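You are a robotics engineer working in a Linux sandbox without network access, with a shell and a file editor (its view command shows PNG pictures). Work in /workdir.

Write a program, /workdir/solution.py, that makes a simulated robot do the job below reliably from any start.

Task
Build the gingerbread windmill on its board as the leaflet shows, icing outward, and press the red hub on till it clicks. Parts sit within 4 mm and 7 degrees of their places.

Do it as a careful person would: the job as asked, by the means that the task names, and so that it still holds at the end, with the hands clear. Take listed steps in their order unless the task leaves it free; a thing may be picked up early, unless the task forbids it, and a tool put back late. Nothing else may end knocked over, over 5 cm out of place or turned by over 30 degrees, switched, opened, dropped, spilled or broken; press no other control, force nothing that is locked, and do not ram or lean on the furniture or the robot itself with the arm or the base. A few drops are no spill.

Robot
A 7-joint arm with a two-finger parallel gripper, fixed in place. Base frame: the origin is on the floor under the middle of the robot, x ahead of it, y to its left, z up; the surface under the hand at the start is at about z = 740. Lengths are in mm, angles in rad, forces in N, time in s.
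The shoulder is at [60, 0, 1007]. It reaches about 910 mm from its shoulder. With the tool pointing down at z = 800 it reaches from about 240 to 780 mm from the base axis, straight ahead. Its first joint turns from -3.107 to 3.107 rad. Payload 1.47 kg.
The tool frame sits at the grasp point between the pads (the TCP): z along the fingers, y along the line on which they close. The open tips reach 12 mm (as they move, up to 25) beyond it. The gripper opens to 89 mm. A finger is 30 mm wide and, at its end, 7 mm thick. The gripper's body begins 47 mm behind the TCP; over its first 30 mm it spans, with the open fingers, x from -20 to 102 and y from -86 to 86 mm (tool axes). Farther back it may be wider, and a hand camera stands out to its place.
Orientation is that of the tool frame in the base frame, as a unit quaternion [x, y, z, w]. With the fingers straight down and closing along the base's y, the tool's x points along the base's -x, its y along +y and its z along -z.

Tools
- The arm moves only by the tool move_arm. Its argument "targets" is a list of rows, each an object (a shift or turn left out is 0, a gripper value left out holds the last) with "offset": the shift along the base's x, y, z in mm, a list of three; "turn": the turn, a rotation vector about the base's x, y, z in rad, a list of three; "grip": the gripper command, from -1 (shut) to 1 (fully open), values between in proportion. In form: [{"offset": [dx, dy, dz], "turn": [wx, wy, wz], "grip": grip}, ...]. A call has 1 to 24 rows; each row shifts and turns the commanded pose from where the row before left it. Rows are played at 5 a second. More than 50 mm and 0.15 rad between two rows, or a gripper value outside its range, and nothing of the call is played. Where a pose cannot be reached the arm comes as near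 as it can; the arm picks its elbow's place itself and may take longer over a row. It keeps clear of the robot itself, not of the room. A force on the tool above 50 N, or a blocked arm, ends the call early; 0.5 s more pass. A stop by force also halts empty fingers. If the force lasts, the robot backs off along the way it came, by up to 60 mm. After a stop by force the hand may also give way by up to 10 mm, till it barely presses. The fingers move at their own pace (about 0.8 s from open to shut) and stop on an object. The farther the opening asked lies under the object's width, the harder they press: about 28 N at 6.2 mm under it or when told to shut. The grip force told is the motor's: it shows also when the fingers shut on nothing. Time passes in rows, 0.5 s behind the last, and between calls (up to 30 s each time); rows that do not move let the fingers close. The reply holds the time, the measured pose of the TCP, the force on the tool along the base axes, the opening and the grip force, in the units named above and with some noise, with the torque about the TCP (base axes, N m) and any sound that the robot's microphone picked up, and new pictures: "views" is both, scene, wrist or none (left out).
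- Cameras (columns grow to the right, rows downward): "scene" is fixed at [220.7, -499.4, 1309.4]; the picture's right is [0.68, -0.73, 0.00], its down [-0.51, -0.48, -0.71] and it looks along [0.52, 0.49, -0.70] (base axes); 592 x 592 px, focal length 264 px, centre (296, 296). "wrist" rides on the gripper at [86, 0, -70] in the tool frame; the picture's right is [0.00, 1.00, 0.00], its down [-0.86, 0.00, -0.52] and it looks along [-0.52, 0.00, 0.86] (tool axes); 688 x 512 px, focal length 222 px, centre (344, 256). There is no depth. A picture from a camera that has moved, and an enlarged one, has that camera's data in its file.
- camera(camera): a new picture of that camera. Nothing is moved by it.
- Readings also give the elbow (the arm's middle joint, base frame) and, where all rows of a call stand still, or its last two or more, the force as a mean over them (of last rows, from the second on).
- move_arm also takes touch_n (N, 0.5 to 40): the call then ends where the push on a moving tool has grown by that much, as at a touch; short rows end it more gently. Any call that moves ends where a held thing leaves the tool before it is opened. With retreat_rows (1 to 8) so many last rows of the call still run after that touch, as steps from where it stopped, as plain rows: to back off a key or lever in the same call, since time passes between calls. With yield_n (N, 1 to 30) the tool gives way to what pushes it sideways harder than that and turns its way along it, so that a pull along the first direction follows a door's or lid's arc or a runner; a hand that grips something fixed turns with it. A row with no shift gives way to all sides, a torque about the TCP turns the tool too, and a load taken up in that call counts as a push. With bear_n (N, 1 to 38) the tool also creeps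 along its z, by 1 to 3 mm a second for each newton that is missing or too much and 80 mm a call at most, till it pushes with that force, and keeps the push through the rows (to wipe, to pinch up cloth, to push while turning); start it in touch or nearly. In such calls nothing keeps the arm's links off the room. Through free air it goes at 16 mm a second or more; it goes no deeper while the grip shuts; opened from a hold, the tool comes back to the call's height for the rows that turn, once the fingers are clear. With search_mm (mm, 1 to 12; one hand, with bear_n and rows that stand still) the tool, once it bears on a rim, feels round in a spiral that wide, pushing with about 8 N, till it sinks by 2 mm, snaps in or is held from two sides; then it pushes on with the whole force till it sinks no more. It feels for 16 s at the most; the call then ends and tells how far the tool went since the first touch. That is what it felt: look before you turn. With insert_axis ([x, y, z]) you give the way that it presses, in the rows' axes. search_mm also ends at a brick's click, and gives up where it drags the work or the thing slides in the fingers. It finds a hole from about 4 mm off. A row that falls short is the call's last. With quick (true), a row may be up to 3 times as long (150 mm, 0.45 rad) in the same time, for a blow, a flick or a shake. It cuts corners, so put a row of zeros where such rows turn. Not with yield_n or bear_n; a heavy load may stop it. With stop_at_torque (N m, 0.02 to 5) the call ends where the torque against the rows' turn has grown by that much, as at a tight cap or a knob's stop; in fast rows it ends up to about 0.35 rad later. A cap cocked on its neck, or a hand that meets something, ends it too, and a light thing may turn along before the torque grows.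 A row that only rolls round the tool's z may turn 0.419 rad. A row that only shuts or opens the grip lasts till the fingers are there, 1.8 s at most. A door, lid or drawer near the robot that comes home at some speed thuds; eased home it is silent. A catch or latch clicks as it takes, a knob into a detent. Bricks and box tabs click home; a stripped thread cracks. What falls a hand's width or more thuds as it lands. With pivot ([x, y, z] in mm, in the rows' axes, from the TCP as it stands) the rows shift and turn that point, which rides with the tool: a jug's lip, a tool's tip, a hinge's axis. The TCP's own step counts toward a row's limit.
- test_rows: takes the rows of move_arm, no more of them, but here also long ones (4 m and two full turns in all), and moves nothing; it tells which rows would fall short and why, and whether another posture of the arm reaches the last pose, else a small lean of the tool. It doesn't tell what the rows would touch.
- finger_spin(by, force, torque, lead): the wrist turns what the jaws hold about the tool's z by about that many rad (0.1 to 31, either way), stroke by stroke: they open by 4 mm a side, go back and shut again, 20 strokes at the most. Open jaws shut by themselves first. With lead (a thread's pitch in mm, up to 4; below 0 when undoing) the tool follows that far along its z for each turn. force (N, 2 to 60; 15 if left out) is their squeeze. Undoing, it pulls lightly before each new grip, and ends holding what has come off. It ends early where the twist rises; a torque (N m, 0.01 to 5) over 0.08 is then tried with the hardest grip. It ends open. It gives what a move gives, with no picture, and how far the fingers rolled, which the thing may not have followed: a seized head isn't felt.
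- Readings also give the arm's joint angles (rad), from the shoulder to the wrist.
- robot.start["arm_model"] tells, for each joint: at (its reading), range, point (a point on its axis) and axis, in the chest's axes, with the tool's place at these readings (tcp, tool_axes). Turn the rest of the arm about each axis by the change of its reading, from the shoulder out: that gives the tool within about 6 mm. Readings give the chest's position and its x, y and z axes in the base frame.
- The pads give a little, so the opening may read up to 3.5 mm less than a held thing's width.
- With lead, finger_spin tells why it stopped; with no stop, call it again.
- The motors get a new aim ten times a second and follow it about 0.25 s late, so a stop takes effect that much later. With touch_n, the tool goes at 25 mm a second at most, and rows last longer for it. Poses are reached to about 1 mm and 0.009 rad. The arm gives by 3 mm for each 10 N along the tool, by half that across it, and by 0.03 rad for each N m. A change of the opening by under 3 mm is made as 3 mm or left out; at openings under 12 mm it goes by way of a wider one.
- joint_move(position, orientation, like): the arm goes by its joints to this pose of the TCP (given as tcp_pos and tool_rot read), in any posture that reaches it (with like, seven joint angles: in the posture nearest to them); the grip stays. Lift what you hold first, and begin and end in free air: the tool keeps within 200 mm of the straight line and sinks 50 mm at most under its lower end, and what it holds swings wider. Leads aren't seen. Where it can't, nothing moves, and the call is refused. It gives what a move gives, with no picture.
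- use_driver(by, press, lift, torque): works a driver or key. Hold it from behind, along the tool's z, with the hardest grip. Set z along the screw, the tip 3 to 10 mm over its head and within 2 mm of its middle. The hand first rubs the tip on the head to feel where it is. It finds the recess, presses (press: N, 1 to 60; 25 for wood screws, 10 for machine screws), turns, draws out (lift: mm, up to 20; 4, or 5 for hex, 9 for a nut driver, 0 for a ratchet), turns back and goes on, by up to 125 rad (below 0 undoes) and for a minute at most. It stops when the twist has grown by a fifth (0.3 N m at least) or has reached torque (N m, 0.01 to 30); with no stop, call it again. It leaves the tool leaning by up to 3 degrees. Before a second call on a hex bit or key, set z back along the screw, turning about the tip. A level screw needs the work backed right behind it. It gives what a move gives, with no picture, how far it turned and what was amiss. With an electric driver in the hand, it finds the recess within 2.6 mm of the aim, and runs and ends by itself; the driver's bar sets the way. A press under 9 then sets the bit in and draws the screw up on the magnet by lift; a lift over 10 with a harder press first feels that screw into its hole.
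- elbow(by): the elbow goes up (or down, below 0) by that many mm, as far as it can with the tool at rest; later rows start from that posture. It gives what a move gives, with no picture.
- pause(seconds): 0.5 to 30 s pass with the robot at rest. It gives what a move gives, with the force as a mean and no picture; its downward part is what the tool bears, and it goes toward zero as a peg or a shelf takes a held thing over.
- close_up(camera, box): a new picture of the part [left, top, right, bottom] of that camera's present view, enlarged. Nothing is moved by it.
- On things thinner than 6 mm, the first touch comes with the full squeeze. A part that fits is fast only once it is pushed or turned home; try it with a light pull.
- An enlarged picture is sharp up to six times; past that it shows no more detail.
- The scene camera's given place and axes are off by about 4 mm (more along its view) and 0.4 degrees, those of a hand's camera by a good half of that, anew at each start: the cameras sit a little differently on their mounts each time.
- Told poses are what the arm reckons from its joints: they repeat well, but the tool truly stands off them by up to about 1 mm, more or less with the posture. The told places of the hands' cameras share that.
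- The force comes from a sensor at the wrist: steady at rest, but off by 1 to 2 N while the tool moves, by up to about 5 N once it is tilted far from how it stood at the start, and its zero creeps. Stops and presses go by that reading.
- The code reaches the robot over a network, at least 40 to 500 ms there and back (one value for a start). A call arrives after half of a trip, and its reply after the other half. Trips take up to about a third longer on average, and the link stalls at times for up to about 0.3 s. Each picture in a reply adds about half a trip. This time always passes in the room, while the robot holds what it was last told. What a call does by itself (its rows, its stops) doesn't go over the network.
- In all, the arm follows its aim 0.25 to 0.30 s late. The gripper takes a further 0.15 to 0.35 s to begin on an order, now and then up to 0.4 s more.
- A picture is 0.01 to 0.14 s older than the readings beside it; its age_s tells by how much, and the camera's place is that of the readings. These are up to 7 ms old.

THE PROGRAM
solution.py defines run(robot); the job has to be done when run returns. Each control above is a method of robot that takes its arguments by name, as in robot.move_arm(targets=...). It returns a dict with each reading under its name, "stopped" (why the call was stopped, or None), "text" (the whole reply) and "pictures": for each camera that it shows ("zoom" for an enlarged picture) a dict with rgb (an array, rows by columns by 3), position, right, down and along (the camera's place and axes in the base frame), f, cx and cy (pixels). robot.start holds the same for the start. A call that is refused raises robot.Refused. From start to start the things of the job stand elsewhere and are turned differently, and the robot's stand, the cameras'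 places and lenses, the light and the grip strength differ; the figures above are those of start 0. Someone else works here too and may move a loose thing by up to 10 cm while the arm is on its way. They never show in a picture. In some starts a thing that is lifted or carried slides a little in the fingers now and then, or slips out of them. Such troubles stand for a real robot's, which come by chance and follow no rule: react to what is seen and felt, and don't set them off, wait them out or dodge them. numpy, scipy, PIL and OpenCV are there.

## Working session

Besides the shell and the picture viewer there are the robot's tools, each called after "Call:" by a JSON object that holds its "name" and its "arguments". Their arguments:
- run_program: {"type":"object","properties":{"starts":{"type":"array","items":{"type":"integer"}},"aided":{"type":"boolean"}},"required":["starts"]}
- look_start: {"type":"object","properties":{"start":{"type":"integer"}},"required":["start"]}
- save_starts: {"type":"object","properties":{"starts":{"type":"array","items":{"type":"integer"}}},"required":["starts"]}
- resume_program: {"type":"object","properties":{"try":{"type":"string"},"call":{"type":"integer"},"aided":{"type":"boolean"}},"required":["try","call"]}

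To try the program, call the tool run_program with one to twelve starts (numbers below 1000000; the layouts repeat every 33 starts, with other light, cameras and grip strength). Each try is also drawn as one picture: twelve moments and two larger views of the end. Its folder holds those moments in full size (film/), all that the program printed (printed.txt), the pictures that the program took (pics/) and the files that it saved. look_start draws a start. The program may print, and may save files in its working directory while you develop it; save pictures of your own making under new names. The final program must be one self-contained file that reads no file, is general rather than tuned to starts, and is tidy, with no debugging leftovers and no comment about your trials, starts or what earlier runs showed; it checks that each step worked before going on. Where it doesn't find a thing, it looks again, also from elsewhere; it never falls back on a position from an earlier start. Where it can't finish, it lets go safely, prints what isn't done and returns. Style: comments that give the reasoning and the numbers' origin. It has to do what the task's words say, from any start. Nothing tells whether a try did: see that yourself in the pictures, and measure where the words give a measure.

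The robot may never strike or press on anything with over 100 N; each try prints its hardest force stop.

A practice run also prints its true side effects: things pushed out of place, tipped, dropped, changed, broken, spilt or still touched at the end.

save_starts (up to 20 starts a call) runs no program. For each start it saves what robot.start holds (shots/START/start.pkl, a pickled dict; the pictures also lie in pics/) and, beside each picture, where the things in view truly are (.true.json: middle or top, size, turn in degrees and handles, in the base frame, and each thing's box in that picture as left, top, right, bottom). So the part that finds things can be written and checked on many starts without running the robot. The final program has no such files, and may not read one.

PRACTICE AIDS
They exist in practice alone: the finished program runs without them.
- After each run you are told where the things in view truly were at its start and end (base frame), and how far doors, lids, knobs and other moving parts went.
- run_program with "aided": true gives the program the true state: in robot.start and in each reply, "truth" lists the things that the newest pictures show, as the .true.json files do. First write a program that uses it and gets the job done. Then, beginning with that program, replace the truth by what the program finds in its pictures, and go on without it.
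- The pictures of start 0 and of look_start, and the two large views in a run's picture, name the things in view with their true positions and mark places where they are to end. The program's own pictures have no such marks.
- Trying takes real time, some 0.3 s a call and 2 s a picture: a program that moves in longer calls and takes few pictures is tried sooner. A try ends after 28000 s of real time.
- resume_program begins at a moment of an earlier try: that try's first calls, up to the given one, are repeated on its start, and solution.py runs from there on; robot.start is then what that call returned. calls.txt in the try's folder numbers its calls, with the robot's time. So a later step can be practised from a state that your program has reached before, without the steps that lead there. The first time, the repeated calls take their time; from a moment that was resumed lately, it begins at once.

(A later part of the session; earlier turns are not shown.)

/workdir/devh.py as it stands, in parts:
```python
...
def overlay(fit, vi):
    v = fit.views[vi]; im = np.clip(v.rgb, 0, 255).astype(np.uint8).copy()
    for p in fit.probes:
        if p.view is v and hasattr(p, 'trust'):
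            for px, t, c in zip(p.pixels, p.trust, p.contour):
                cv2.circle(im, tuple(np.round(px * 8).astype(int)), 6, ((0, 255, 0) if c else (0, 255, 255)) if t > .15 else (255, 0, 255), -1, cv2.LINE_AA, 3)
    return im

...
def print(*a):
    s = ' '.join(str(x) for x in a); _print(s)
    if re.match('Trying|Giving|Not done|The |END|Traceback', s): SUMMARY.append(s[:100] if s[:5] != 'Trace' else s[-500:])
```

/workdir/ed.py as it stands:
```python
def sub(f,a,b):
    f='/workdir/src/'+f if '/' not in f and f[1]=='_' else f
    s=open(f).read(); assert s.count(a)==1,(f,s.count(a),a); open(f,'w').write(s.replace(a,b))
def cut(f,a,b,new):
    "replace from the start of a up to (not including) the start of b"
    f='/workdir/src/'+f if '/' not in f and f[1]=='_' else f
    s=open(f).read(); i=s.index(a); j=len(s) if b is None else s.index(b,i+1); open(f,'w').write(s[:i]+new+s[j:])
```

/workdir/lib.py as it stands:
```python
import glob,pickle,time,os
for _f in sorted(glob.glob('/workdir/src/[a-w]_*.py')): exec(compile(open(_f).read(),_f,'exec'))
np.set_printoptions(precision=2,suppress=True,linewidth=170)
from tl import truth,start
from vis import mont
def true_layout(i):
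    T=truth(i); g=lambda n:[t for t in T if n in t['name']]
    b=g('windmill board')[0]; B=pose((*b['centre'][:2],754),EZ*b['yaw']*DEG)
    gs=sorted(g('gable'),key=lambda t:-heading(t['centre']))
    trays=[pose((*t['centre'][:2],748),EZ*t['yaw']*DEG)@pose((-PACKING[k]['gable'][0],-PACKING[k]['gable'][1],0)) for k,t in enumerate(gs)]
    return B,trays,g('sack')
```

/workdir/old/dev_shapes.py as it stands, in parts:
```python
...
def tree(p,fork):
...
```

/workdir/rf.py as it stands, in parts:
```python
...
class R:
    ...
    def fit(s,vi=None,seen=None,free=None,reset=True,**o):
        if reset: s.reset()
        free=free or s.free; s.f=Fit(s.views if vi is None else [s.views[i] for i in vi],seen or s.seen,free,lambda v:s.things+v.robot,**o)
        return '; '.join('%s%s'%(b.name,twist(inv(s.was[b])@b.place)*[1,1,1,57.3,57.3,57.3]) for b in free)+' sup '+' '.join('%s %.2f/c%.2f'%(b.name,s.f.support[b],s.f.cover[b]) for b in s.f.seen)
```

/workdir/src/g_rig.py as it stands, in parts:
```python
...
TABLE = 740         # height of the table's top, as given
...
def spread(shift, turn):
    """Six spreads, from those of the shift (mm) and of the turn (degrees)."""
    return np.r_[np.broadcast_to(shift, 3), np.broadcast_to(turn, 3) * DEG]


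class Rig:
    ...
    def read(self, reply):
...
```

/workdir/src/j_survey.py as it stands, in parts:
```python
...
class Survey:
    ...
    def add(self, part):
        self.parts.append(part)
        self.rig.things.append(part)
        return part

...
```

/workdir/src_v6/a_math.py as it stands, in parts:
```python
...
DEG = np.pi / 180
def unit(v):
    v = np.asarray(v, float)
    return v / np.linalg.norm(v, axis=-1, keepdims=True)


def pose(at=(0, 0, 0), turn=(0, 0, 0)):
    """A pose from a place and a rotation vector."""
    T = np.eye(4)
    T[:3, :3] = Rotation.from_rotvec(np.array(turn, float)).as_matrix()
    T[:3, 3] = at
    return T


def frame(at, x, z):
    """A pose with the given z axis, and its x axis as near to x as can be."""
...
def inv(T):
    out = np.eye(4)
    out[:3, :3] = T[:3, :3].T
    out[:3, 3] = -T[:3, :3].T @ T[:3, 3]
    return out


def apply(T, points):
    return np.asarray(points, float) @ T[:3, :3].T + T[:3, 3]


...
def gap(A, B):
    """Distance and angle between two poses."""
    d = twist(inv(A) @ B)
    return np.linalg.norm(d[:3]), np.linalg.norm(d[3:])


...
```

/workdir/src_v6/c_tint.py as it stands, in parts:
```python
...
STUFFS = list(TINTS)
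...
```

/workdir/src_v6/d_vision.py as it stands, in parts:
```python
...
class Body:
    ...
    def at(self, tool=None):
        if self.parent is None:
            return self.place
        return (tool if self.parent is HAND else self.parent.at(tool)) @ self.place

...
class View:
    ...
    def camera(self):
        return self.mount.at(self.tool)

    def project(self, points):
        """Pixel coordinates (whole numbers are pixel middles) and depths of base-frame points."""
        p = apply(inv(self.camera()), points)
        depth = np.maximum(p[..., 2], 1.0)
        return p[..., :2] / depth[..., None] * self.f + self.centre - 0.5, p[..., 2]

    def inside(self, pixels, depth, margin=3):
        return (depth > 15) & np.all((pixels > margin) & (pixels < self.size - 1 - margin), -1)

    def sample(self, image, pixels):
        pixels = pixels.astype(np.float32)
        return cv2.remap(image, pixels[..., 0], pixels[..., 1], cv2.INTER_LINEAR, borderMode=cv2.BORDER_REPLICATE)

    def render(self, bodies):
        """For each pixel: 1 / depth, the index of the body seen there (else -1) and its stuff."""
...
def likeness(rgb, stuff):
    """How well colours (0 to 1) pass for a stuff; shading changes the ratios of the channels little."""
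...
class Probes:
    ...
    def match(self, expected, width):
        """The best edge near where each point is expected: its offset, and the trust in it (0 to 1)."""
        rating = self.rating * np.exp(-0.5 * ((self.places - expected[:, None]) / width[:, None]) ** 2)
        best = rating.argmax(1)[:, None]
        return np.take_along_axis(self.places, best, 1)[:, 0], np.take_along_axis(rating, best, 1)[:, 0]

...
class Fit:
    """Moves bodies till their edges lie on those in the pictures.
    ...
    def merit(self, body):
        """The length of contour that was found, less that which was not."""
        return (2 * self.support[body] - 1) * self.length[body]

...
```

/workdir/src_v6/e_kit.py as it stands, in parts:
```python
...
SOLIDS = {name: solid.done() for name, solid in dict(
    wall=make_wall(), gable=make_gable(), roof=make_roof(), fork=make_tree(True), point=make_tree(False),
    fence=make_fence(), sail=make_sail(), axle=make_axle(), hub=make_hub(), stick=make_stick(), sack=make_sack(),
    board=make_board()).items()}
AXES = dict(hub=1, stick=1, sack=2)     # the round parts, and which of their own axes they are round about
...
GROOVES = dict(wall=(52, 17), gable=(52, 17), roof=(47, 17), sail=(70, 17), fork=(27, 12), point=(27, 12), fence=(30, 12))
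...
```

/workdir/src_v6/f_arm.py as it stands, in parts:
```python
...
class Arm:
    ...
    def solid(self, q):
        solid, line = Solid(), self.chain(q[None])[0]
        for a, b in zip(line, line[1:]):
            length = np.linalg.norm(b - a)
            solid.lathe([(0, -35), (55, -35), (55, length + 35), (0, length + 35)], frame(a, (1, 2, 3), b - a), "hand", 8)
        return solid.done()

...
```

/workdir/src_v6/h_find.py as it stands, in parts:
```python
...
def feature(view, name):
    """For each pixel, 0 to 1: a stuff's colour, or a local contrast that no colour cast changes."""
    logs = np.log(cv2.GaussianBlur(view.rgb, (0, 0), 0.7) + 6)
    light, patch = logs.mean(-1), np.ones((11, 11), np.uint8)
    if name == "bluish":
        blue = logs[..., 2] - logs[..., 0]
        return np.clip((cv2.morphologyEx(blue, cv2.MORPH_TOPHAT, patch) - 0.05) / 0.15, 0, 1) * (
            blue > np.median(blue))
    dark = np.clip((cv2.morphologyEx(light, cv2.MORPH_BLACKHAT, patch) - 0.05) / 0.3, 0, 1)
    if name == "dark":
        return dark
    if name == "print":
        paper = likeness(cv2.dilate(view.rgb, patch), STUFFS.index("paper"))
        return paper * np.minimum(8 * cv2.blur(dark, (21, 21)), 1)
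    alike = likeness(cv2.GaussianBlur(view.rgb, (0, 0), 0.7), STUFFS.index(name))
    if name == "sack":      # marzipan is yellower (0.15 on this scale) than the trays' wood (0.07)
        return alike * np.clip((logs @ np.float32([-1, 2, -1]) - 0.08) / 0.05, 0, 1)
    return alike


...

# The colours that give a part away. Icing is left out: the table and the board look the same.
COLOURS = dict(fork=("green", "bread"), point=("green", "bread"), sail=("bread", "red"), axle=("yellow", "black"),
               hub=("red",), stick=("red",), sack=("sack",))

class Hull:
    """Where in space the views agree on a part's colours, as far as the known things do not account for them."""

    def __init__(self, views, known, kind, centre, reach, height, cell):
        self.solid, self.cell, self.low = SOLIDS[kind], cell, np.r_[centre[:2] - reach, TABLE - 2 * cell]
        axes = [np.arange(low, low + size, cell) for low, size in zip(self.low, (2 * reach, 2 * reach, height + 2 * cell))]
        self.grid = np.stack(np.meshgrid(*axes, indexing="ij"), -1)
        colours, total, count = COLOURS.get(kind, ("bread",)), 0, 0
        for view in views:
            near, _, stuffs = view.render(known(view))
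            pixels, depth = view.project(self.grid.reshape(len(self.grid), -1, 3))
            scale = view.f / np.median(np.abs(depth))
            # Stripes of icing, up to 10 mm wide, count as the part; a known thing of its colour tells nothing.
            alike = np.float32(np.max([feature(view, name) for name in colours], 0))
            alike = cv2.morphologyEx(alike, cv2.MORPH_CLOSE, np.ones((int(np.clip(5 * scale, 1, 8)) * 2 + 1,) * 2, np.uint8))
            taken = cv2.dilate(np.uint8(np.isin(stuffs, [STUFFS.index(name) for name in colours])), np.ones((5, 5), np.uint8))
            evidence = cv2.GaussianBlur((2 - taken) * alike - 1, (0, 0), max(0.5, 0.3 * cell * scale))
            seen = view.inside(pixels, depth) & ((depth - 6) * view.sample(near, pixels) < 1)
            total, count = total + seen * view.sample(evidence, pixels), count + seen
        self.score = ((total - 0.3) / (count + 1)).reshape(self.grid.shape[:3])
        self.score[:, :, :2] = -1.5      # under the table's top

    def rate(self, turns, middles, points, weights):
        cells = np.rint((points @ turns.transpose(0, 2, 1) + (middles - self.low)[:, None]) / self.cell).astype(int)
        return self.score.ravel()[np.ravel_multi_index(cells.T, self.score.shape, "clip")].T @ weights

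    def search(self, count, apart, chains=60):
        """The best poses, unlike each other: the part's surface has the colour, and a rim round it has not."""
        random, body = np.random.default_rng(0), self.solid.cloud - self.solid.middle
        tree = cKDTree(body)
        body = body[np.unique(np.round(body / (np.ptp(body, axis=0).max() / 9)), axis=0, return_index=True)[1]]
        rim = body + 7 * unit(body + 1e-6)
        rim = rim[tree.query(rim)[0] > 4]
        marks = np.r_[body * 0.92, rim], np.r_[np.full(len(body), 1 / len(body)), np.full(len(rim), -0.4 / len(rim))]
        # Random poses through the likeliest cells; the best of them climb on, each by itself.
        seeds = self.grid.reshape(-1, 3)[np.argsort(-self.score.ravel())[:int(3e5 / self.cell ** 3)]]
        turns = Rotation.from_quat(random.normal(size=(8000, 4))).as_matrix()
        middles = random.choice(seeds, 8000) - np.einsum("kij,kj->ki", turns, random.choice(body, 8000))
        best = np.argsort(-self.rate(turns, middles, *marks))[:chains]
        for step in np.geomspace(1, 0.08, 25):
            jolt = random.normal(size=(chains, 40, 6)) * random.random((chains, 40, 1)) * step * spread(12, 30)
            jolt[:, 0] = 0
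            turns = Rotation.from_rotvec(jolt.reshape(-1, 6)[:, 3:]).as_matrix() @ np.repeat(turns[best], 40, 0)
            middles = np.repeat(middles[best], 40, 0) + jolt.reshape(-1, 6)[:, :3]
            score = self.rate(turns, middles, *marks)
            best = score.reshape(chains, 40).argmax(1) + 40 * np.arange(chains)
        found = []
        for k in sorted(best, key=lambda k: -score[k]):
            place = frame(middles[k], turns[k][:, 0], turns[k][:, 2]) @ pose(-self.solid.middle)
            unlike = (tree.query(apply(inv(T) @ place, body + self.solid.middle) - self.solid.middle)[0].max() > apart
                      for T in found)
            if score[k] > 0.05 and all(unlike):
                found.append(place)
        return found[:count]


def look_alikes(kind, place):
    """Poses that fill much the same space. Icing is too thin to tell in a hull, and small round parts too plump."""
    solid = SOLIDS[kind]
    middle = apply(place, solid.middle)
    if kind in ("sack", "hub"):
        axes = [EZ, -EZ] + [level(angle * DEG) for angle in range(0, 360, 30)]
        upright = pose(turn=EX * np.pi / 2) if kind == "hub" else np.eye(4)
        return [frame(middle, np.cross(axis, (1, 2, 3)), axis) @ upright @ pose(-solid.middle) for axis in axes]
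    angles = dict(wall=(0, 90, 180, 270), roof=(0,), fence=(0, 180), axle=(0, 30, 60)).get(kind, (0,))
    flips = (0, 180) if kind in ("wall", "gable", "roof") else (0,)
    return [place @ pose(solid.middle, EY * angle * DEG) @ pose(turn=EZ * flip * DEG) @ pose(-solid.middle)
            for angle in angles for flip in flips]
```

View /workdir/m2.png

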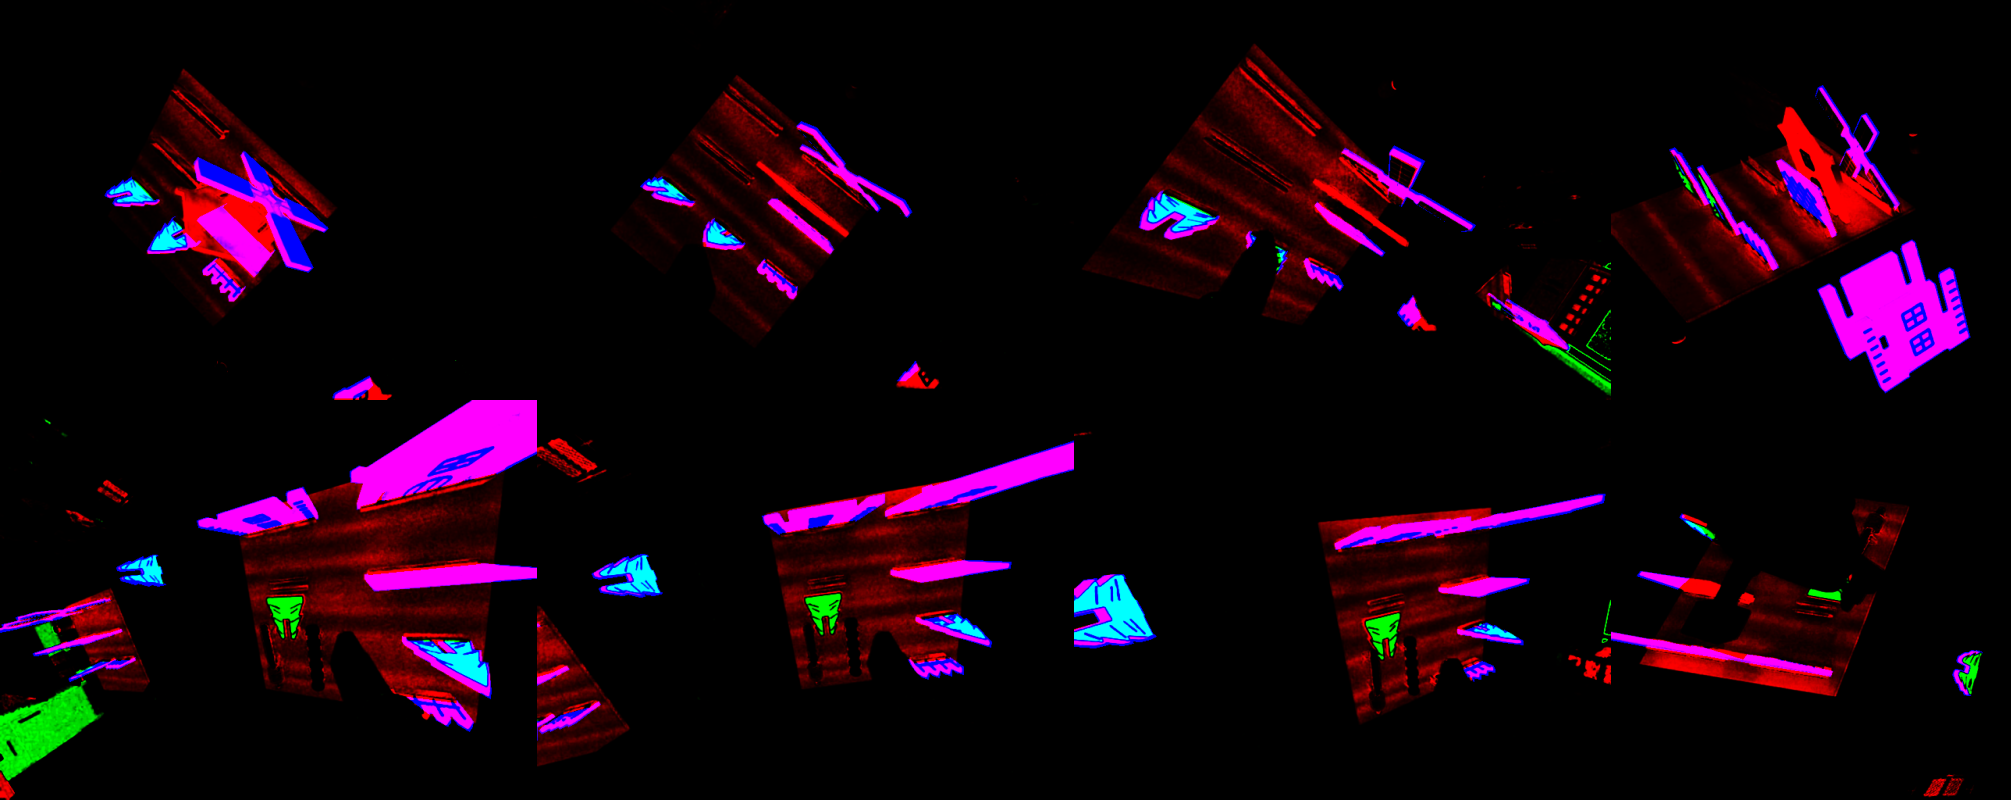

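```bash
cd /workdir && python3 - <<'EOF'
from ed import *
cut('h_find.py','class Hull:','def look_alikes','''class Hull:
    """Where in space the views agree on a part's colours, as far as the known things do not account for them."""

    def __init__(self, views, known, kind, centre, reach, height, cell):
        self.solid, self.cell, self.flat, self.maps = SOLIDS[kind], cell, kind in GROOVES, []
        low, size = np.r_[centre[:2] - reach, TABLE], (2 * reach, 2 * reach, height)
        grid = np.stack(np.meshgrid(*(np.arange(a, a + b, cell) for a, b in zip(low, size)), indexing="ij"), -1)
        colours, self.grid = COLOURS.get(kind, ("bread",)), grid.reshape(len(grid), -1, 3)
        for view in views:
            near, _, stuffs = view.render(known(view))
            scale = view.f / np.linalg.norm(view.camera()[:3, 3] - np.r_[centre[:2], TABLE])
            # Stripes of icing, up to 10 mm wide, count as the part; a known thing of its colour tells nothing.
            alike = np.float32(np.max([feature(view, name) for name in colours], 0))
            alike = cv2.morphologyEx(alike, cv2.MORPH_CLOSE, np.ones((int(np.clip(5 * scale, 1, 8)) * 2 + 1,) * 2, np.uint8))
            taken = cv2.dilate(np.uint8(np.isin(stuffs, [STUFFS.index(name) for name in colours])), np.ones((5, 5), np.uint8))
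            self.maps.append((view, near, cv2.GaussianBlur((2 - taken) * alike - 1, (0, 0), max(0.5, 0.2 * cell * scale))))
        evidence, seen = np.sum([self.evidence(*entry, self.grid) for entry in self.maps], 0)
        self.score = (evidence - 0.3) / (seen + 1)
        body = self.solid.cloud - self.solid.middle
        self.tree = cKDTree(body)
        self.body = body[np.unique(np.round(body / (np.ptp(body, axis=0).max() / 14)), axis=0, return_index=True)[1]]

    @staticmethod
    def evidence(view, near, image, points):
        """What a view says (-1 to 1) of the part being at these points, and whether it sees them."""
        pixels, depth = view.project(points)
        seen = view.inside(pixels, depth) & ((depth - 6) * view.sample(near, pixels) < 1)
        return seen * view.sample(image, pixels), seen

    def rate(self, turns, middles):
        """How much of the colour poses explain, in whole faces of the part. A biscuit seen edge-on explains little."""
        points, total = self.body @ turns.transpose(0, 2, 1) + middles[:, None], 0
        for view, *maps in self.maps:
            facing = np.abs(np.sum(unit(view.camera()[:3, 3] - middles) * turns[:, :, 1], 1))
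            total = total + self.evidence(view, *maps, points)[0].mean(1) * (0.15 + facing if self.flat else 1)
        return total - np.maximum(TABLE - points[..., 2].min(1), 0) / 20

    def search(self, count, apart, chains=50):
        """The best poses, unlike each other. Random ones go through the likeliest cells; the best of them climb on."""
        random = np.random.default_rng(0)
        seeds = self.grid.reshape(-1, 3)[np.argsort(-self.score.ravel())[:int(2e5 / self.cell ** 3)]]
        turns = Rotation.from_quat(random.normal(size=(8000, 4))).as_matrix()
        middles = random.choice(seeds, 8000) - np.einsum("kij,kj->ki", turns, random.choice(self.body, 8000))
        best = np.argsort(-self.rate(turns, middles))[:chains]
        for step in np.geomspace(1, 0.08, 36):
            jolt = random.normal(size=(chains, 30, 6)) * random.random((chains, 30, 1)) * step * spread(12, 25)
            jolt[:, 0] = 0
            jolt[:, 1:5, 4] = random.uniform(-np.pi, np.pi, (chains, 4))      # spins in a biscuit's plane
            turns = np.repeat(turns[best], 30, 0) @ Rotation.from_rotvec(jolt.reshape(-1, 6)[:, 3:]).as_matrix()
            middles = np.repeat(middles[best], 30, 0) + jolt.reshape(-1, 6)[:, :3]
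            score = self.rate(turns, middles)
            best = score.reshape(chains, 30).argmax(1) + 30 * np.arange(chains)
        found = []
        for k in sorted(best, key=lambda k: -score[k]):
            place = frame(middles[k], turns[k][:, 0], turns[k][:, 2])
            if score[k] > 0.1 and all(self.tree.query(apply(inv(T) @ place, self.body))[0].max() > apart for T in found):
                found.append(place)
        return [place @ pose(-self.solid.middle) for place in found[:count]]

    def backs(self, place):
        return self.rate(place[None, :3, :3], apply(place, self.solid.middle)[None])[0]


''')
EOF
cat > t23.py <<'EOF'
# offline make_out on saved 4-view fits
from rf import *
import sys,glob,re
def cases(d):
    L=open(d+'/printed.txt').read().split('\n'); out=[]
    for i,l in enumerate(L):
        if m:=re.match(r' LOCATE (\w+) near \[(.*?)\]',l):
            n=next((int(re.match(r'  fit(\d+)',x)[1]) for x in L[i+1:i+3] if x.startswith('  fit')),None)
            tr=next((x for x in L[i+1:i+60] if x.startswith('   TRUE') or x.startswith('==')),'')
            if n and os.path.exists('%s/fit%03d.pkl'%(d,n)): out.append((n,np.array(m[2].split(),float),tr if 'TRUE' in tr else ''))
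    return out
if __name__=='__main__':
  for a in sys.argv[1:]:
    d,*only=a.split(':'); d='runs/'+d
    for n,spot,tr in cases(d):
        if only and str(n) not in only: continue
        r=R('%s/fit%03d.pkl'%(d,n)); part=r.seen[0]
        if len(r.views)<3: continue
        known=lambda v:[t for t in r.things+v.robot if t is not part]; t0=time.time()
        H=Hull(r.views,known,part.name,spot,240,200,4); C=H.search(3,25 if part.name in AXES else 9)
        print(d[5:],n,part.name,'%.0fs'%(time.time()-t0),tr.split(' est')[0][3:])
        for T in C:
            best=None
            for P in look_alikes(part.name,T):
                part.place=P; f=Fit(r.views,[part],{part:spread(3,4)},lambda v:r.things+v.robot)
                if best is None or f.merit(part)>best[0].merit(part): best=(f,part.place,P)
            f,Q,P=best
            print('   %.2f'%H.backs(T),apply(T,part.solid.middle).round(),'-> moved %.1f %.0fdeg'%(np.linalg.norm(apply(P,part.solid.middle)-apply(Q,part.solid.middle)),gap(P,Q)[1]/DEG),apply(Q,part.solid.middle).round(),'sup %.2f/%d c%.2f backs %.2f'%(f.support[part],f.length[part],f.cover[part],H.backs(Q)),flush=True)
            if f.support[part]>.75: break
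EOF
python3 t23.py 041_start0 > a.txt & python3 t23.py 041_start3 034_start11 028_start5 > b.txt; wait; cat a.txt b.txt
```

```text
041_start0 16 wall 8s TRUE [473.0, 479.0, 798.0] [110.0, 7.0, 100.0] yaw -90.0 tilt 0 [748.0, 848.0]
   1.24 [471. 477. 804.] -> moved 5.7 2deg [471. 479. 799.] sup 0.81/1819 c0.87 backs 1.19
041_start0 44 wall 8s TRUE [571.0, -282.0, 787.0] [110.0, 7.0, 100.0] yaw -108.0 tilt 44 [748.0, 825.0]
   2.39 [ 567. -281.  782.] -> moved 5.8 3deg [ 570. -281.  787.] sup 0.80/2078 c0.81 backs 2.17
041_start0 96 gable 3s TRUE [501.0, 363.0, 823.0] [133.0, 7.0, 150.0] yaw -90.0 tilt 0 [748.0, 898.0]
   0.99 [498. 364. 823.] -> moved 3.0 3deg [500. 363. 825.] sup 0.84/1767 c0.88 backs 0.68
041_start0 116 gable 4s TRUE [704.0, -109.0, 793.0] [133.0, 7.0, 150.0] yaw 119.0 tilt 130 [708.0, 877.0]
   1.53 [ 703. -107.  794.] -> moved 2.9 2deg [ 703. -109.  795.] sup 0.86/2398 c0.88 backs 1.29
041_start0 345 gable 3s TRUE [532.0, -479.0, 810.0] [133.0, 7.0, 150.0] yaw 64.0 tilt 141 [710.0, 910.0]
   1.56 [ 531. -476.  810.] -> moved 2.2 4deg [ 532. -477.  810.] sup 0.72/2318 c0.85 backs 1.36
   1.44 [ 524. -485.  822.] -> moved 4.3 4deg [ 525. -489.  820.] sup 0.39/2551 c0.78 backs 1.16
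   1.41 [ 525. -484.  818.] -> moved 3.6 3deg [ 527. -487.  817.] sup 0.38/2502 c0.79 backs 1.21
041_start3 27 fork 7s TRUE [146.0, 612.0, 784.0] [60.0, 7.0, 72.0] yaw -47.0 tilt 0 [748.0, 820.0]
   1.33 [136. 773. 761.] -> moved 7.9 5deg [141. 779. 762.] sup 0.14/2048 c0.16 backs 1.05
   1.32 [128. 777. 760.] -> moved 0.6 5deg [128. 777. 760.] sup 0.13/2499 c0.62 backs 1.27
   1.31 [131. 776. 761.] -> moved 8.7 6deg [135. 784. 763.] sup 0.13/1980 c0.15 backs 1.10
041_start3 62 fork 7s TRUE [470.0, 482.0, 790.0] [60.0, 7.0, 72.0] yaw 37.0 tilt 0 [754.0, 826.0]
   2.43 [535. 217. 747.] -> moved 2.3 4deg [536. 217. 749.] sup 0.58/2503 c0.08 backs 2.36
   2.30 [543. 222. 750.] -> moved 8.8 9deg [536. 217. 750.] sup 0.59/2529 c0.08 backs 2.35
   2.09 [539. 216. 763.] -> moved 13.6 27deg [536. 217. 750.] sup 0.58/2446 c0.09 backs 2.33
041_start3 82 fence 6s TRUE [549.0, 15.0, 769.0] [66.0, 7.0, 43.0] yaw -53.0 tilt 0 [748.0, 791.0]
   1.28 [547.  15. 767.] -> moved 2.6 12deg [548.  14. 769.] sup 0.80/1209 c0.71 backs 1.09
041_start3 87 fence 6s TRUE [152.0, 534.0, 769.0] [66.0, 7.0, 43.0] yaw -46.0 tilt 0 [748.0, 791.0]
   1.31 [224. 673. 758.] -> moved 6.2 9deg [230. 674. 760.] sup 0.17/1904 c0.54 backs 1.16
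   1.30 [222. 673. 762.] -> moved 5.0 10deg [227. 673. 763.] sup 0.16/2012 c0.54 backs 1.16
   1.30 [232. 669. 761.] -> moved 7.5 4deg [235. 676. 760.] sup 0.18/1818 c0.53 backs 0.87
034_start11 25 wall 8s 
   2.00 [497. 288. 756.] -> moved 7.3 10deg [490. 287. 759.] sup 0.37/1235 c0.80 backs 1.31
   2.00 [495. 289. 760.] -> moved 7.0 16deg [489. 287. 757.] sup 0.33/1406 c0.77 backs 1.37
   1.97 [502. 291. 761.] -> moved 10.9 14deg [508. 284. 756.] sup 0.30/1275 c0.73 backs 1.84
028_start5 94 roof 7s 
   0.37 [536. -22. 868.] -> moved 17.3 23deg [547. -20. 881.] sup 0.96/4338 c0.68 backs 0.25
028_start5 131 point 5s 
   0.74 [507. 297. 790.] -> moved 4.2 3deg [508. 297. 794.] sup 0.71/1204 c0.48 backs 0.65
   0.58 [507. 300. 777.] -> moved 4.7 3deg [510. 301. 781.] sup 0.39/1598 c0.54 backs 0.50
   0.57 [502. 272. 777.] -> moved 2.9 2deg [505. 273. 777.] sup 0.40/1261 c0.51 backs 0.52
028_start5 158 sack 4s 
   3.37 [473. 420. 766.] -> moved 1.4 4deg [474. 421. 767.] sup 0.50/758 c0.89 backs 3.10
028_start5 166 sack 4s 
   2.43 [309.  34. 758.] -> moved 2.5 1deg [307.  34. 759.] sup 0.77/680 c0.91 backs 1.83
028_start5 181 sack 4s 
   3.27 [473. 420. 765.] -> moved 2.8 1deg [474. 421. 767.] sup 0.53/760 c0.89 backs 3.00
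028_start5 214 sack 4s 
   0.79 [461. 143. 839.] -> moved 4.3 3deg [464. 143. 836.] sup 0.12/392 c0.69 backs 0.54
   0.78 [ 419. -404.  761.] -> moved 8.7 4deg [ 412. -399.  760.] sup 0.15/353 c0.63 backs 0.25
   0.60 [ 427. -291.  754.] -> moved 1.8 2deg [ 428. -289.  754.] sup 0.05/367 c0.73 backs -0.17
028_start5 233 sack 4s 
   3.35 [473. 420. 766.] -> moved 2.0 1deg [474. 421. 768.] sup 0.52/776 c0.89 backs 3.06
028_start5 267 sack 4s 
   0.96 [465. 147. 838.] -> moved 4.9 2deg [466. 142. 838.] sup 0.11/391 c0.70 backs 0.53
   0.84 [ 428. -416.  765.] -> moved 0.9 1deg [ 428. -417.  765.] sup 0.07/348 c0.81 backs 0.69
   0.78 [456. 130. 835.] -> moved 4.3 1deg [459. 128. 832.] sup 0.09/370 c0.59 backs 0.50
028_start5 286 sack 4s 
   3.24 [474. 418. 764.] -> moved 3.4 2deg [474. 420. 767.] sup 0.48/771 c0.89 backs 2.91
028_start5 301 sack 4s 
   3.30 [474. 418. 764.] -> moved 3.6 1deg [475. 420. 767.] sup 0.51/771 c0.89 backs 2.99
028_start5 335 sack 4s 
   0.55 [404. 104. 834.] -> moved 2.9 2deg [401. 104. 833.] sup 0.15/164 c0.74 backs 0.44
   0.54 [406.  82. 852.] -> moved 2.4 1deg [403.  82. 852.] sup 0.14/178 c0.70 backs 0.40
   0.46 [417.  41. 851.] -> moved 2.5 3deg [417.  40. 849.] sup 0.16/171 c0.64 backs 0.19
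028_start5 375 sack 4s 
   0.96 [461. 151. 832.] -> moved 4.7 1deg [460. 147. 830.] sup 0.11/385 c0.70 backs 0.78
   0.58 [490.  86. 877.] -> moved 2.8 1deg [492.  85. 875.] sup 0.10/322 c0.50 backs -0.05
   0.53 [458.  96. 844.] -> moved 5.4 1deg [462.  95. 842.] sup 0.14/301 c0.64 backs 0.12
028_start5 394 sack 4s 
   3.32 [474. 418. 764.] -> moved 3.7 1deg [474. 420. 768.] sup 0.52/771 c0.89 backs 3.03
028_start5 409 sack 4s 
   3.22 [473. 419. 766.] -> moved 2.1 2deg [475. 419. 768.] sup 0.52/774 c0.89 backs 2.92
028_start5 424 sack 4s 
   3.20 [473. 418. 764.] -> moved 3.6 1deg [474. 419. 768.] sup 0.54/777 c0.89 backs 2.88
```

```bash
cd /workdir && cat > t24.py <<'EOF'
from t23 import *
from PIL import Image
rows=[]
for a in sys.argv[1:]:
    d,only=a.split(':'); d='runs/'+d
    n,spot,tr=[c for c in cases(d) if c[0]==int(only)][0]
    r=R('%s/fit%03d.pkl'%(d,n)); part=r.seen[0]; known=lambda v:[t for t in r.things+v.robot if t is not part]
    H=Hull(r.views,known,part.name,spot,240,200,4); T=H.search(1,9)[0]; part.place=T
    f=Fit(r.views,[part],{part:spread(3,4)},lambda v:r.things+v.robot); ims=[]
    for k,v in enumerate(r.views):
        px=v.project(apply(part.at(),part.solid.corners))[0]; c=px.mean(0); sc=max(1,round(300/max(np.ptp(px,axis=0).max(),40)))
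        im=overlay(f,k,sc); x,y=np.clip((c*sc).astype(int),0,np.array(im.shape[1::-1])); ims.append(np.pad(im,((300,300),(300,300),(0,0)))[y+100:y+500,x+100:x+500])
    rows.append(np.hstack(ims)); print(a,f.support[part],f.cover[part],[ (t.name,t.at()[2,3].round(1)) for t in r.things if t.name=='tray'])
w=max(r.shape[1] for r in rows)
Image.fromarray(np.vstack([np.pad(r,((0,0),(0,w-r.shape[1]),(0,0))) for r in rows])).save('m2.png')
EOF
python3 t24.py 041_start3:62 034_start11:25 041_start3:87
```

```text
041_start3:62 0.5784979249066353 0.08176702748071708 [('tray', np.float64(748.3)), ('tray', np.float64(748.4))]
034_start11:25 0.3777156690881138 0.7588736992288323 [('tray', np.float64(748.0)), ('tray', np.float64(748.0))]
041_start3:87 0.16608889217776762 0.5382921253174903 [('tray', np.float64(748.5)), ('tray', np.float64(748.3))]
```

View /workdir/m2.png

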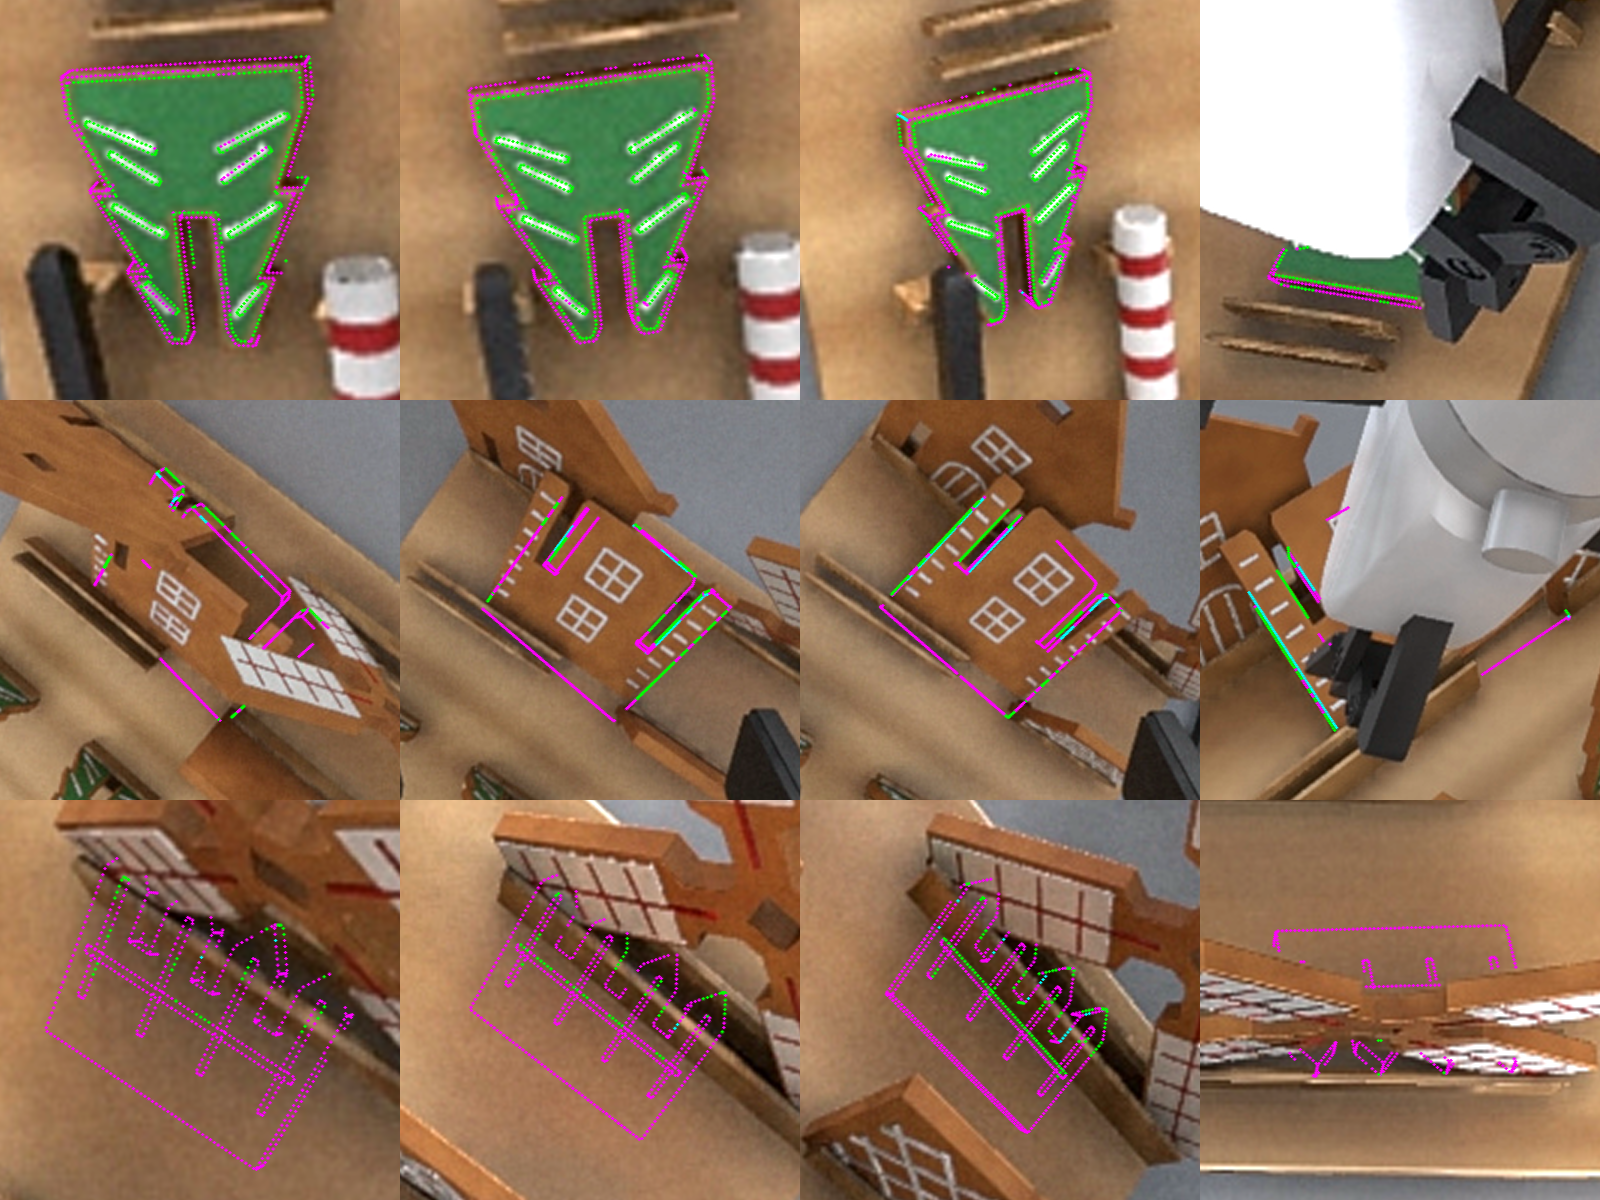

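```bash
cd /workdir && sed -n 1,45p src/b_solid.py; cat > t25.py <<'EOF'
from rf import *
import glob
for d in ['041_start0','041_start3','036_start35','036_start55','036_start58','036_start41','034_start11','035_start9','035_start20','028_start5']:
    W=[];B=[]
    fs=sorted(glob.glob('runs/%s/fit*.pkl'%d))
    for f in fs[:6]+fs[10:30:4]:
        try: r=R(f)
        except Exception as e: continue
        for v in r.views[:4]:
            _,ow,st=v.render(r.things+v.robot); L=np.log(cv2.GaussianBlur(v.rgb,(0,0),.7)+6); x=L[...,0]-L[...,2]
            big=np.isin(ow,[k for k,t in enumerate(r.things) if t.name in('wall','gable','roof')])
            for M,m in ((W,st==STUFFS.index('wood')),(B,(st==STUFFS.index('bread'))&big)):
                M.append(x[cv2.erode(np.uint8(m),np.ones((5,5),np.uint8))>0][::7])
    print(d,'wood',np.percentile(np.concatenate(W),[10,50,90,97]),'bread',np.percentile(np.concatenate(B),[5,10,25,50,90]))
EOF
python3 t25.py
```

```text
# -------------------------------------------------------------------- solids

UPRIGHT = frame((0, 0, 0), EX, -EY)     # draws in x and z, with depth toward -y
FLAT = np.eye(4)                        # draws in x and y, with depth upward


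class Solid:
    """Faces (to tell what hides what) and edges (to be found in pictures)."""

    def __init__(self):
        self.faces = []     # (loops, normal, stuff)
        self.edges = []     # (from, to, normal, other normal, stuff, sharp, decor)

    def prism(self, loops, place, low, high, stuff, decor=False):
        """An outline with holes, drawn out along z of `place`. Of decor only the contour counts."""
        up = place[:3, 2]
        bottoms, tops = [], []
        for k, loop in enumerate(loops):
            loop = np.array(loop, float)
            after = np.roll(loop, -1, 0)
            if (np.sum(loop[:, 0] * after[:, 1] - loop[:, 1] * after[:, 0]) > 0) != (k == 0):
                loop = loop[::-1]
            a, b = (apply(place, np.c_[loop, np.full(len(loop), z)]) for z in (low, high))
            bottoms.append(a)
            tops.append(b)
            out = unit(np.cross(np.roll(a, -1, 0) - a, up))
            for i in range(len(loop)):
                j = (i + 1) % len(loop)
                sharp = not decor and out[i] @ out[j] < 0.95
                self.edges += [(a[i], a[j], out[i], -up, stuff, not decor, decor),
                               (b[i], b[j], out[i], up, stuff, not decor, decor),
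                               (a[j], b[j], out[i], out[j], stuff, sharp, decor)]
                if not decor:
                    self.faces.append(([np.array([a[i], a[j], b[j], b[i]])], out[i], stuff))
        if not decor:
            self.faces.append((bottoms, -up, stuff))
        if "piping" not in stuff:
            self.faces.append((tops, up, stuff))
        return self

    def box(self, x, y, z, stuff, place=FLAT):
        return self.prism([[(x[0], y[0]), (x[1], y[0]), (x[1], y[1]), (x[0], y[1])]], place, *z, stuff)

    def lathe(self, profile, place, stuff, sides=28):
041_start0 wood [0.49 0.57 0.69 0.78] bread [0.38 0.61 0.85 0.98 1.17]
041_start3 wood [0.49 0.56 0.68 0.81] bread [0.28 0.41 0.77 1.04 1.31]
036_start35 wood [0.46 0.53 0.67 0.79] bread [0.28 0.38 0.69 0.93 1.27]
036_start55 wood [0.48 0.55 0.68 0.76] bread [0.36 0.57 0.89 1.09 1.2 ]
036_start58 wood [0.45 0.52 0.66 0.78] bread [0.28 0.37 0.73 0.95 1.24]
036_start41 wood [0.46 0.53 0.65 0.78] bread [0.26 0.35 0.7  0.94 1.13]
034_start11 wood [0.44 0.52 0.66 0.83] bread [-0.07 -0.05  0.02  0.49  1.16]
035_start9 wood [0.43 0.5  0.62 0.82] bread [0.23 0.3  0.55 0.93 1.26]
035_start20 wood [0.43 0.52 0.67 0.89] bread [0.28 0.42 0.9  1.04 1.23]
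028_start5 wood [0.44 0.52 0.65 0.71] bread [0.37 0.54 0.87 1.04 1.22]
```

```bash
cd /workdir && python3 - <<'EOF'
from ed import *
sub('b_solid.py','''        if not decor:
            self.faces.append((bottoms, -up, stuff))
        if "piping" not in stuff:
            self.faces.append((tops, up, stuff))
''','''        if "piping" not in stuff:
            self.faces += [(bottoms, -up, stuff), (tops, up, stuff)]
''')
sub('h_find.py','''    alike = likeness(cv2.GaussianBlur(view.rgb, (0, 0), 0.7), STUFFS.index(name))
''','''    if name == "deep bread":        # wood in the shade of a biscuit gets up to 0.8 on this scale, biscuit 1.0
        return feature(view, "bread") * np.clip((logs[..., 0] - logs[..., 2] - 0.7) / 0.22, 0, 1)
    alike = likeness(cv2.GaussianBlur(view.rgb, (0, 0), 0.7), STUFFS.index(name))
''')
cut('h_find.py','# The colours that give a part away','class Hull','''# The colours that give a part away, and how surely. Icing is left out: the table and the board look the same.
COLOURS = dict(fork=dict(green=1, bread=0.5), point=dict(green=1, bread=0.5), sail=dict(bread=1, red=1),
               axle=dict(yellow=1, black=1), hub=dict(red=1), stick=dict(red=1), sack=dict(sack=1))


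''')
sub('h_find.py','COLOURS.get(kind, ("bread",))','COLOURS.get(kind, dict(bread=1))')
sub('h_find.py','''            alike = np.float32(np.max([feature(view, name) for name in colours], 0))
''','''            alike = np.float32(np.max([weight * feature(view, name.replace("bread", "deep bread"))
                                       for name, weight in colours.items()], 0))
''')
s=open('t23.py').read().replace("part.place=P; f=Fit(r.views,[part],{part:spread(3,4)},lambda v:r.things+v.robot)","part.place=P; f=Fit(r.views,[part],{part:spread(4,6)},lambda v:r.things+v.robot)")
open('t23.py','w').write(s)
EOF
python3 t23.py 041_start0 034_start11 > a.txt & python3 t23.py 041_start3 028_start5:131:158:166 036_start55 > b.txt; wait; cat a.txt b.txt
```

```text
041_start0 16 wall 9s TRUE [473.0, 479.0, 798.0] [110.0, 7.0, 100.0] yaw -90.0 tilt 0 [748.0, 848.0]
   0.89 [471. 479. 803.] -> moved 4.3 2deg [471. 479. 799.] sup 0.81/1821 c0.87 backs 0.84
041_start0 44 wall 9s TRUE [571.0, -282.0, 787.0] [110.0, 7.0, 100.0] yaw -108.0 tilt 44 [748.0, 825.0]
041_start0 96 gable 4s TRUE [501.0, 363.0, 823.0] [133.0, 7.0, 150.0] yaw -90.0 tilt 0 [748.0, 898.0]
   0.51 [504. 380. 809.] -> moved 4.1 1deg [500. 382. 809.] sup 0.46/2250 c0.82 backs 0.12
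   0.50 [504. 375. 808.] -> moved 5.1 2deg [500. 377. 812.] sup 0.53/2134 c0.83 backs 0.18
   0.49 [498. 339. 815.] -> moved 8.2 8deg [500. 346. 811.] sup 0.46/2229 c0.85 backs 0.11
041_start0 116 gable 3s TRUE [704.0, -109.0, 793.0] [133.0, 7.0, 150.0] yaw 119.0 tilt 130 [708.0, 877.0]
   1.23 [ 703. -108.  797.] -> moved 2.7 3deg [ 703. -109.  795.] sup 0.86/2392 c0.88 backs 0.92
041_start0 345 gable 4s TRUE [532.0, -479.0, 810.0] [133.0, 7.0, 150.0] yaw 64.0 tilt 141 [710.0, 910.0]
   1.12 [ 527. -477.  806.] -> moved 6.2 1deg [ 532. -477.  810.] sup 0.71/2307 c0.85 backs 0.85
   0.92 [ 533. -473.  804.] -> moved 7.4 4deg [ 532. -477.  810.] sup 0.72/2322 c0.85 backs 0.85
   0.89 [ 528. -489.  815.] -> moved 12.6 5deg [ 530. -478.  810.] sup 0.34/1766 c0.83 backs 0.33
034_start11 25 wall 9s 
   1.47 [502. 284. 776.] -> moved 11.5 8deg [495. 286. 785.] sup 0.85/3692 c0.82 backs 1.30
041_start3 27 fork 8s TRUE [146.0, 612.0, 784.0] [60.0, 7.0, 72.0] yaw -47.0 tilt 0 [748.0, 820.0]
   0.64 [-164.  801.  914.] -> moved 8.7 6deg [-162.  805.  907.] sup 0.10/654 c0.68 backs 0.36
   0.60 [-147.  791.  913.] -> moved 10.6 9deg [-148.  787.  903.] sup 0.06/738 c0.63 backs 0.34
   0.59 [-142.  795.  926.] -> moved 6.8 7deg [-141.  792.  920.] sup 0.12/555 c0.74 backs 0.46
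041_start3 62 fork 8s TRUE [470.0, 482.0, 790.0] [60.0, 7.0, 72.0] yaw 37.0 tilt 0 [754.0, 826.0]
   1.24 [542. 224. 749.] -> moved 10.0 9deg [536. 217. 749.] sup 0.58/2513 c0.70 backs 0.76
   1.13 [535. 211. 748.] -> moved 6.2 4deg [536. 217. 750.] sup 0.57/2525 c0.70 backs 0.81
   1.07 [532. 220. 750.] -> moved 5.2 9deg [536. 217. 750.] sup 0.58/2510 c0.70 backs 0.76
041_start3 82 fence 7s TRUE [549.0, 15.0, 769.0] [66.0, 7.0, 43.0] yaw -53.0 tilt 0 [748.0, 791.0]
   0.64 [730. 176. 771.] -> moved 8.5 5deg [732. 183. 766.] sup 0.57/1196 c0.81 backs 0.26
   0.63 [733. 179. 774.] -> moved 12.2 14deg [738. 175. 763.] sup 0.54/1073 c0.74 backs 0.25
   0.54 [745. 163. 774.] -> moved 12.6 13deg [749. 161. 763.] sup 0.52/937 c0.75 backs 0.20
041_start3 87 fence 6s TRUE [152.0, 534.0, 769.0] [66.0, 7.0, 43.0] yaw -46.0 tilt 0 [748.0, 791.0]
   0.92 [151. 534. 765.] -> moved 3.4 2deg [152. 534. 768.] sup 0.88/1125 c0.74 backs 0.82
028_start5 131 point 6s 
028_start5 158 sack 5s 
   3.37 [473. 420. 766.] -> moved 1.4 4deg [474. 421. 767.] sup 0.50/758 c0.90 backs 3.09
028_start5 166 sack 4s 
   2.42 [307.  34. 761.] -> moved 2.7 1deg [307.  34. 759.] sup 0.76/683 c0.91 backs 1.83
036_start55 132 hub 4s 
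   1.66 [ 646. -417.  772.] -> moved 3.6 5deg [ 646. -418.  776.] sup 0.76/342 c0.72 backs 1.30
```

```bash
cd /workdir && cat > t26.py <<'EOF'
from t23 import *
from PIL import Image
from scipy.ndimage import gaussian_filter
SH=(40,40,16)
def bins(v):
    L=np.log(cv2.GaussianBlur(v.rgb,(0,0),.7)+6)
    t=np.stack([(L[...,0]-L[...,1]+1)/.06,(L[...,1]-L[...,2]+.5)/.06,(L.max(-1)-2.7)/.2],-1).astype(int)
    return np.ravel_multi_index(t.T,SH,'clip').T
def train(d):
    H=collections.defaultdict(lambda:np.zeros(np.prod(SH))); seen=set()
    for f in sorted(glob.glob(d+'/fit*.pkl'))[:12]:
        r=R(f)
        if len(r.things)<15: continue
        for v in r.views:
            key=v.rgb.sum()
            if key in seen: continue
            seen.add(key); _,ow,st=v.render(r.things+v.robot); b=bins(v)
            for name,m in (('bread',np.isin(ow,[k for k,t in enumerate(r.things) if t.name in('wall','gable','roof','fence')])),('wood',st==STUFFS.index('wood'))):
                H[v.mount.name,name]+=np.bincount(b[cv2.erode(np.uint8(m),np.ones((3,3),np.uint8))>0],minlength=np.prod(SH))
    return {k:gaussian_filter((h/h.sum()).reshape(SH),.7).ravel() for k,h in H.items()}
rows=[]
for a in sys.argv[1:]:
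    d,n=a.split(':'); d='runs/'+d; H=train(d); r=R('%s/fit%03d.pkl'%(d,int(n))); top=[];bot=[]
    for v in r.views:
        b=bins(v); hb,hw=(H.get((v.mount.name,k),H['wrist',k])[b] for k in('bread','wood'))
        p=hb/(hb+hw+1e-4); sz=(int(300*v.size[0]/v.size[1]),300)
        top.append(cv2.resize(np.clip(v.rgb,0,255).astype(np.uint8),sz,interpolation=cv2.INTER_AREA)); bot.append(cv2.resize((np.dstack([p,p,feature(v,'bread')])*255).astype(np.uint8),sz,interpolation=cv2.INTER_AREA))
    rows+=[np.hstack(top),np.hstack(bot)]
w=max(r.shape[1] for r in rows)
Image.fromarray(np.vstack([np.pad(r,((0,0),(0,w-r.shape[1]),(0,0))) for r in rows])).save('m2.png')
EOF
python3 t26.py 041_start0:44 041_start3:27
```

```text
(no output)
```

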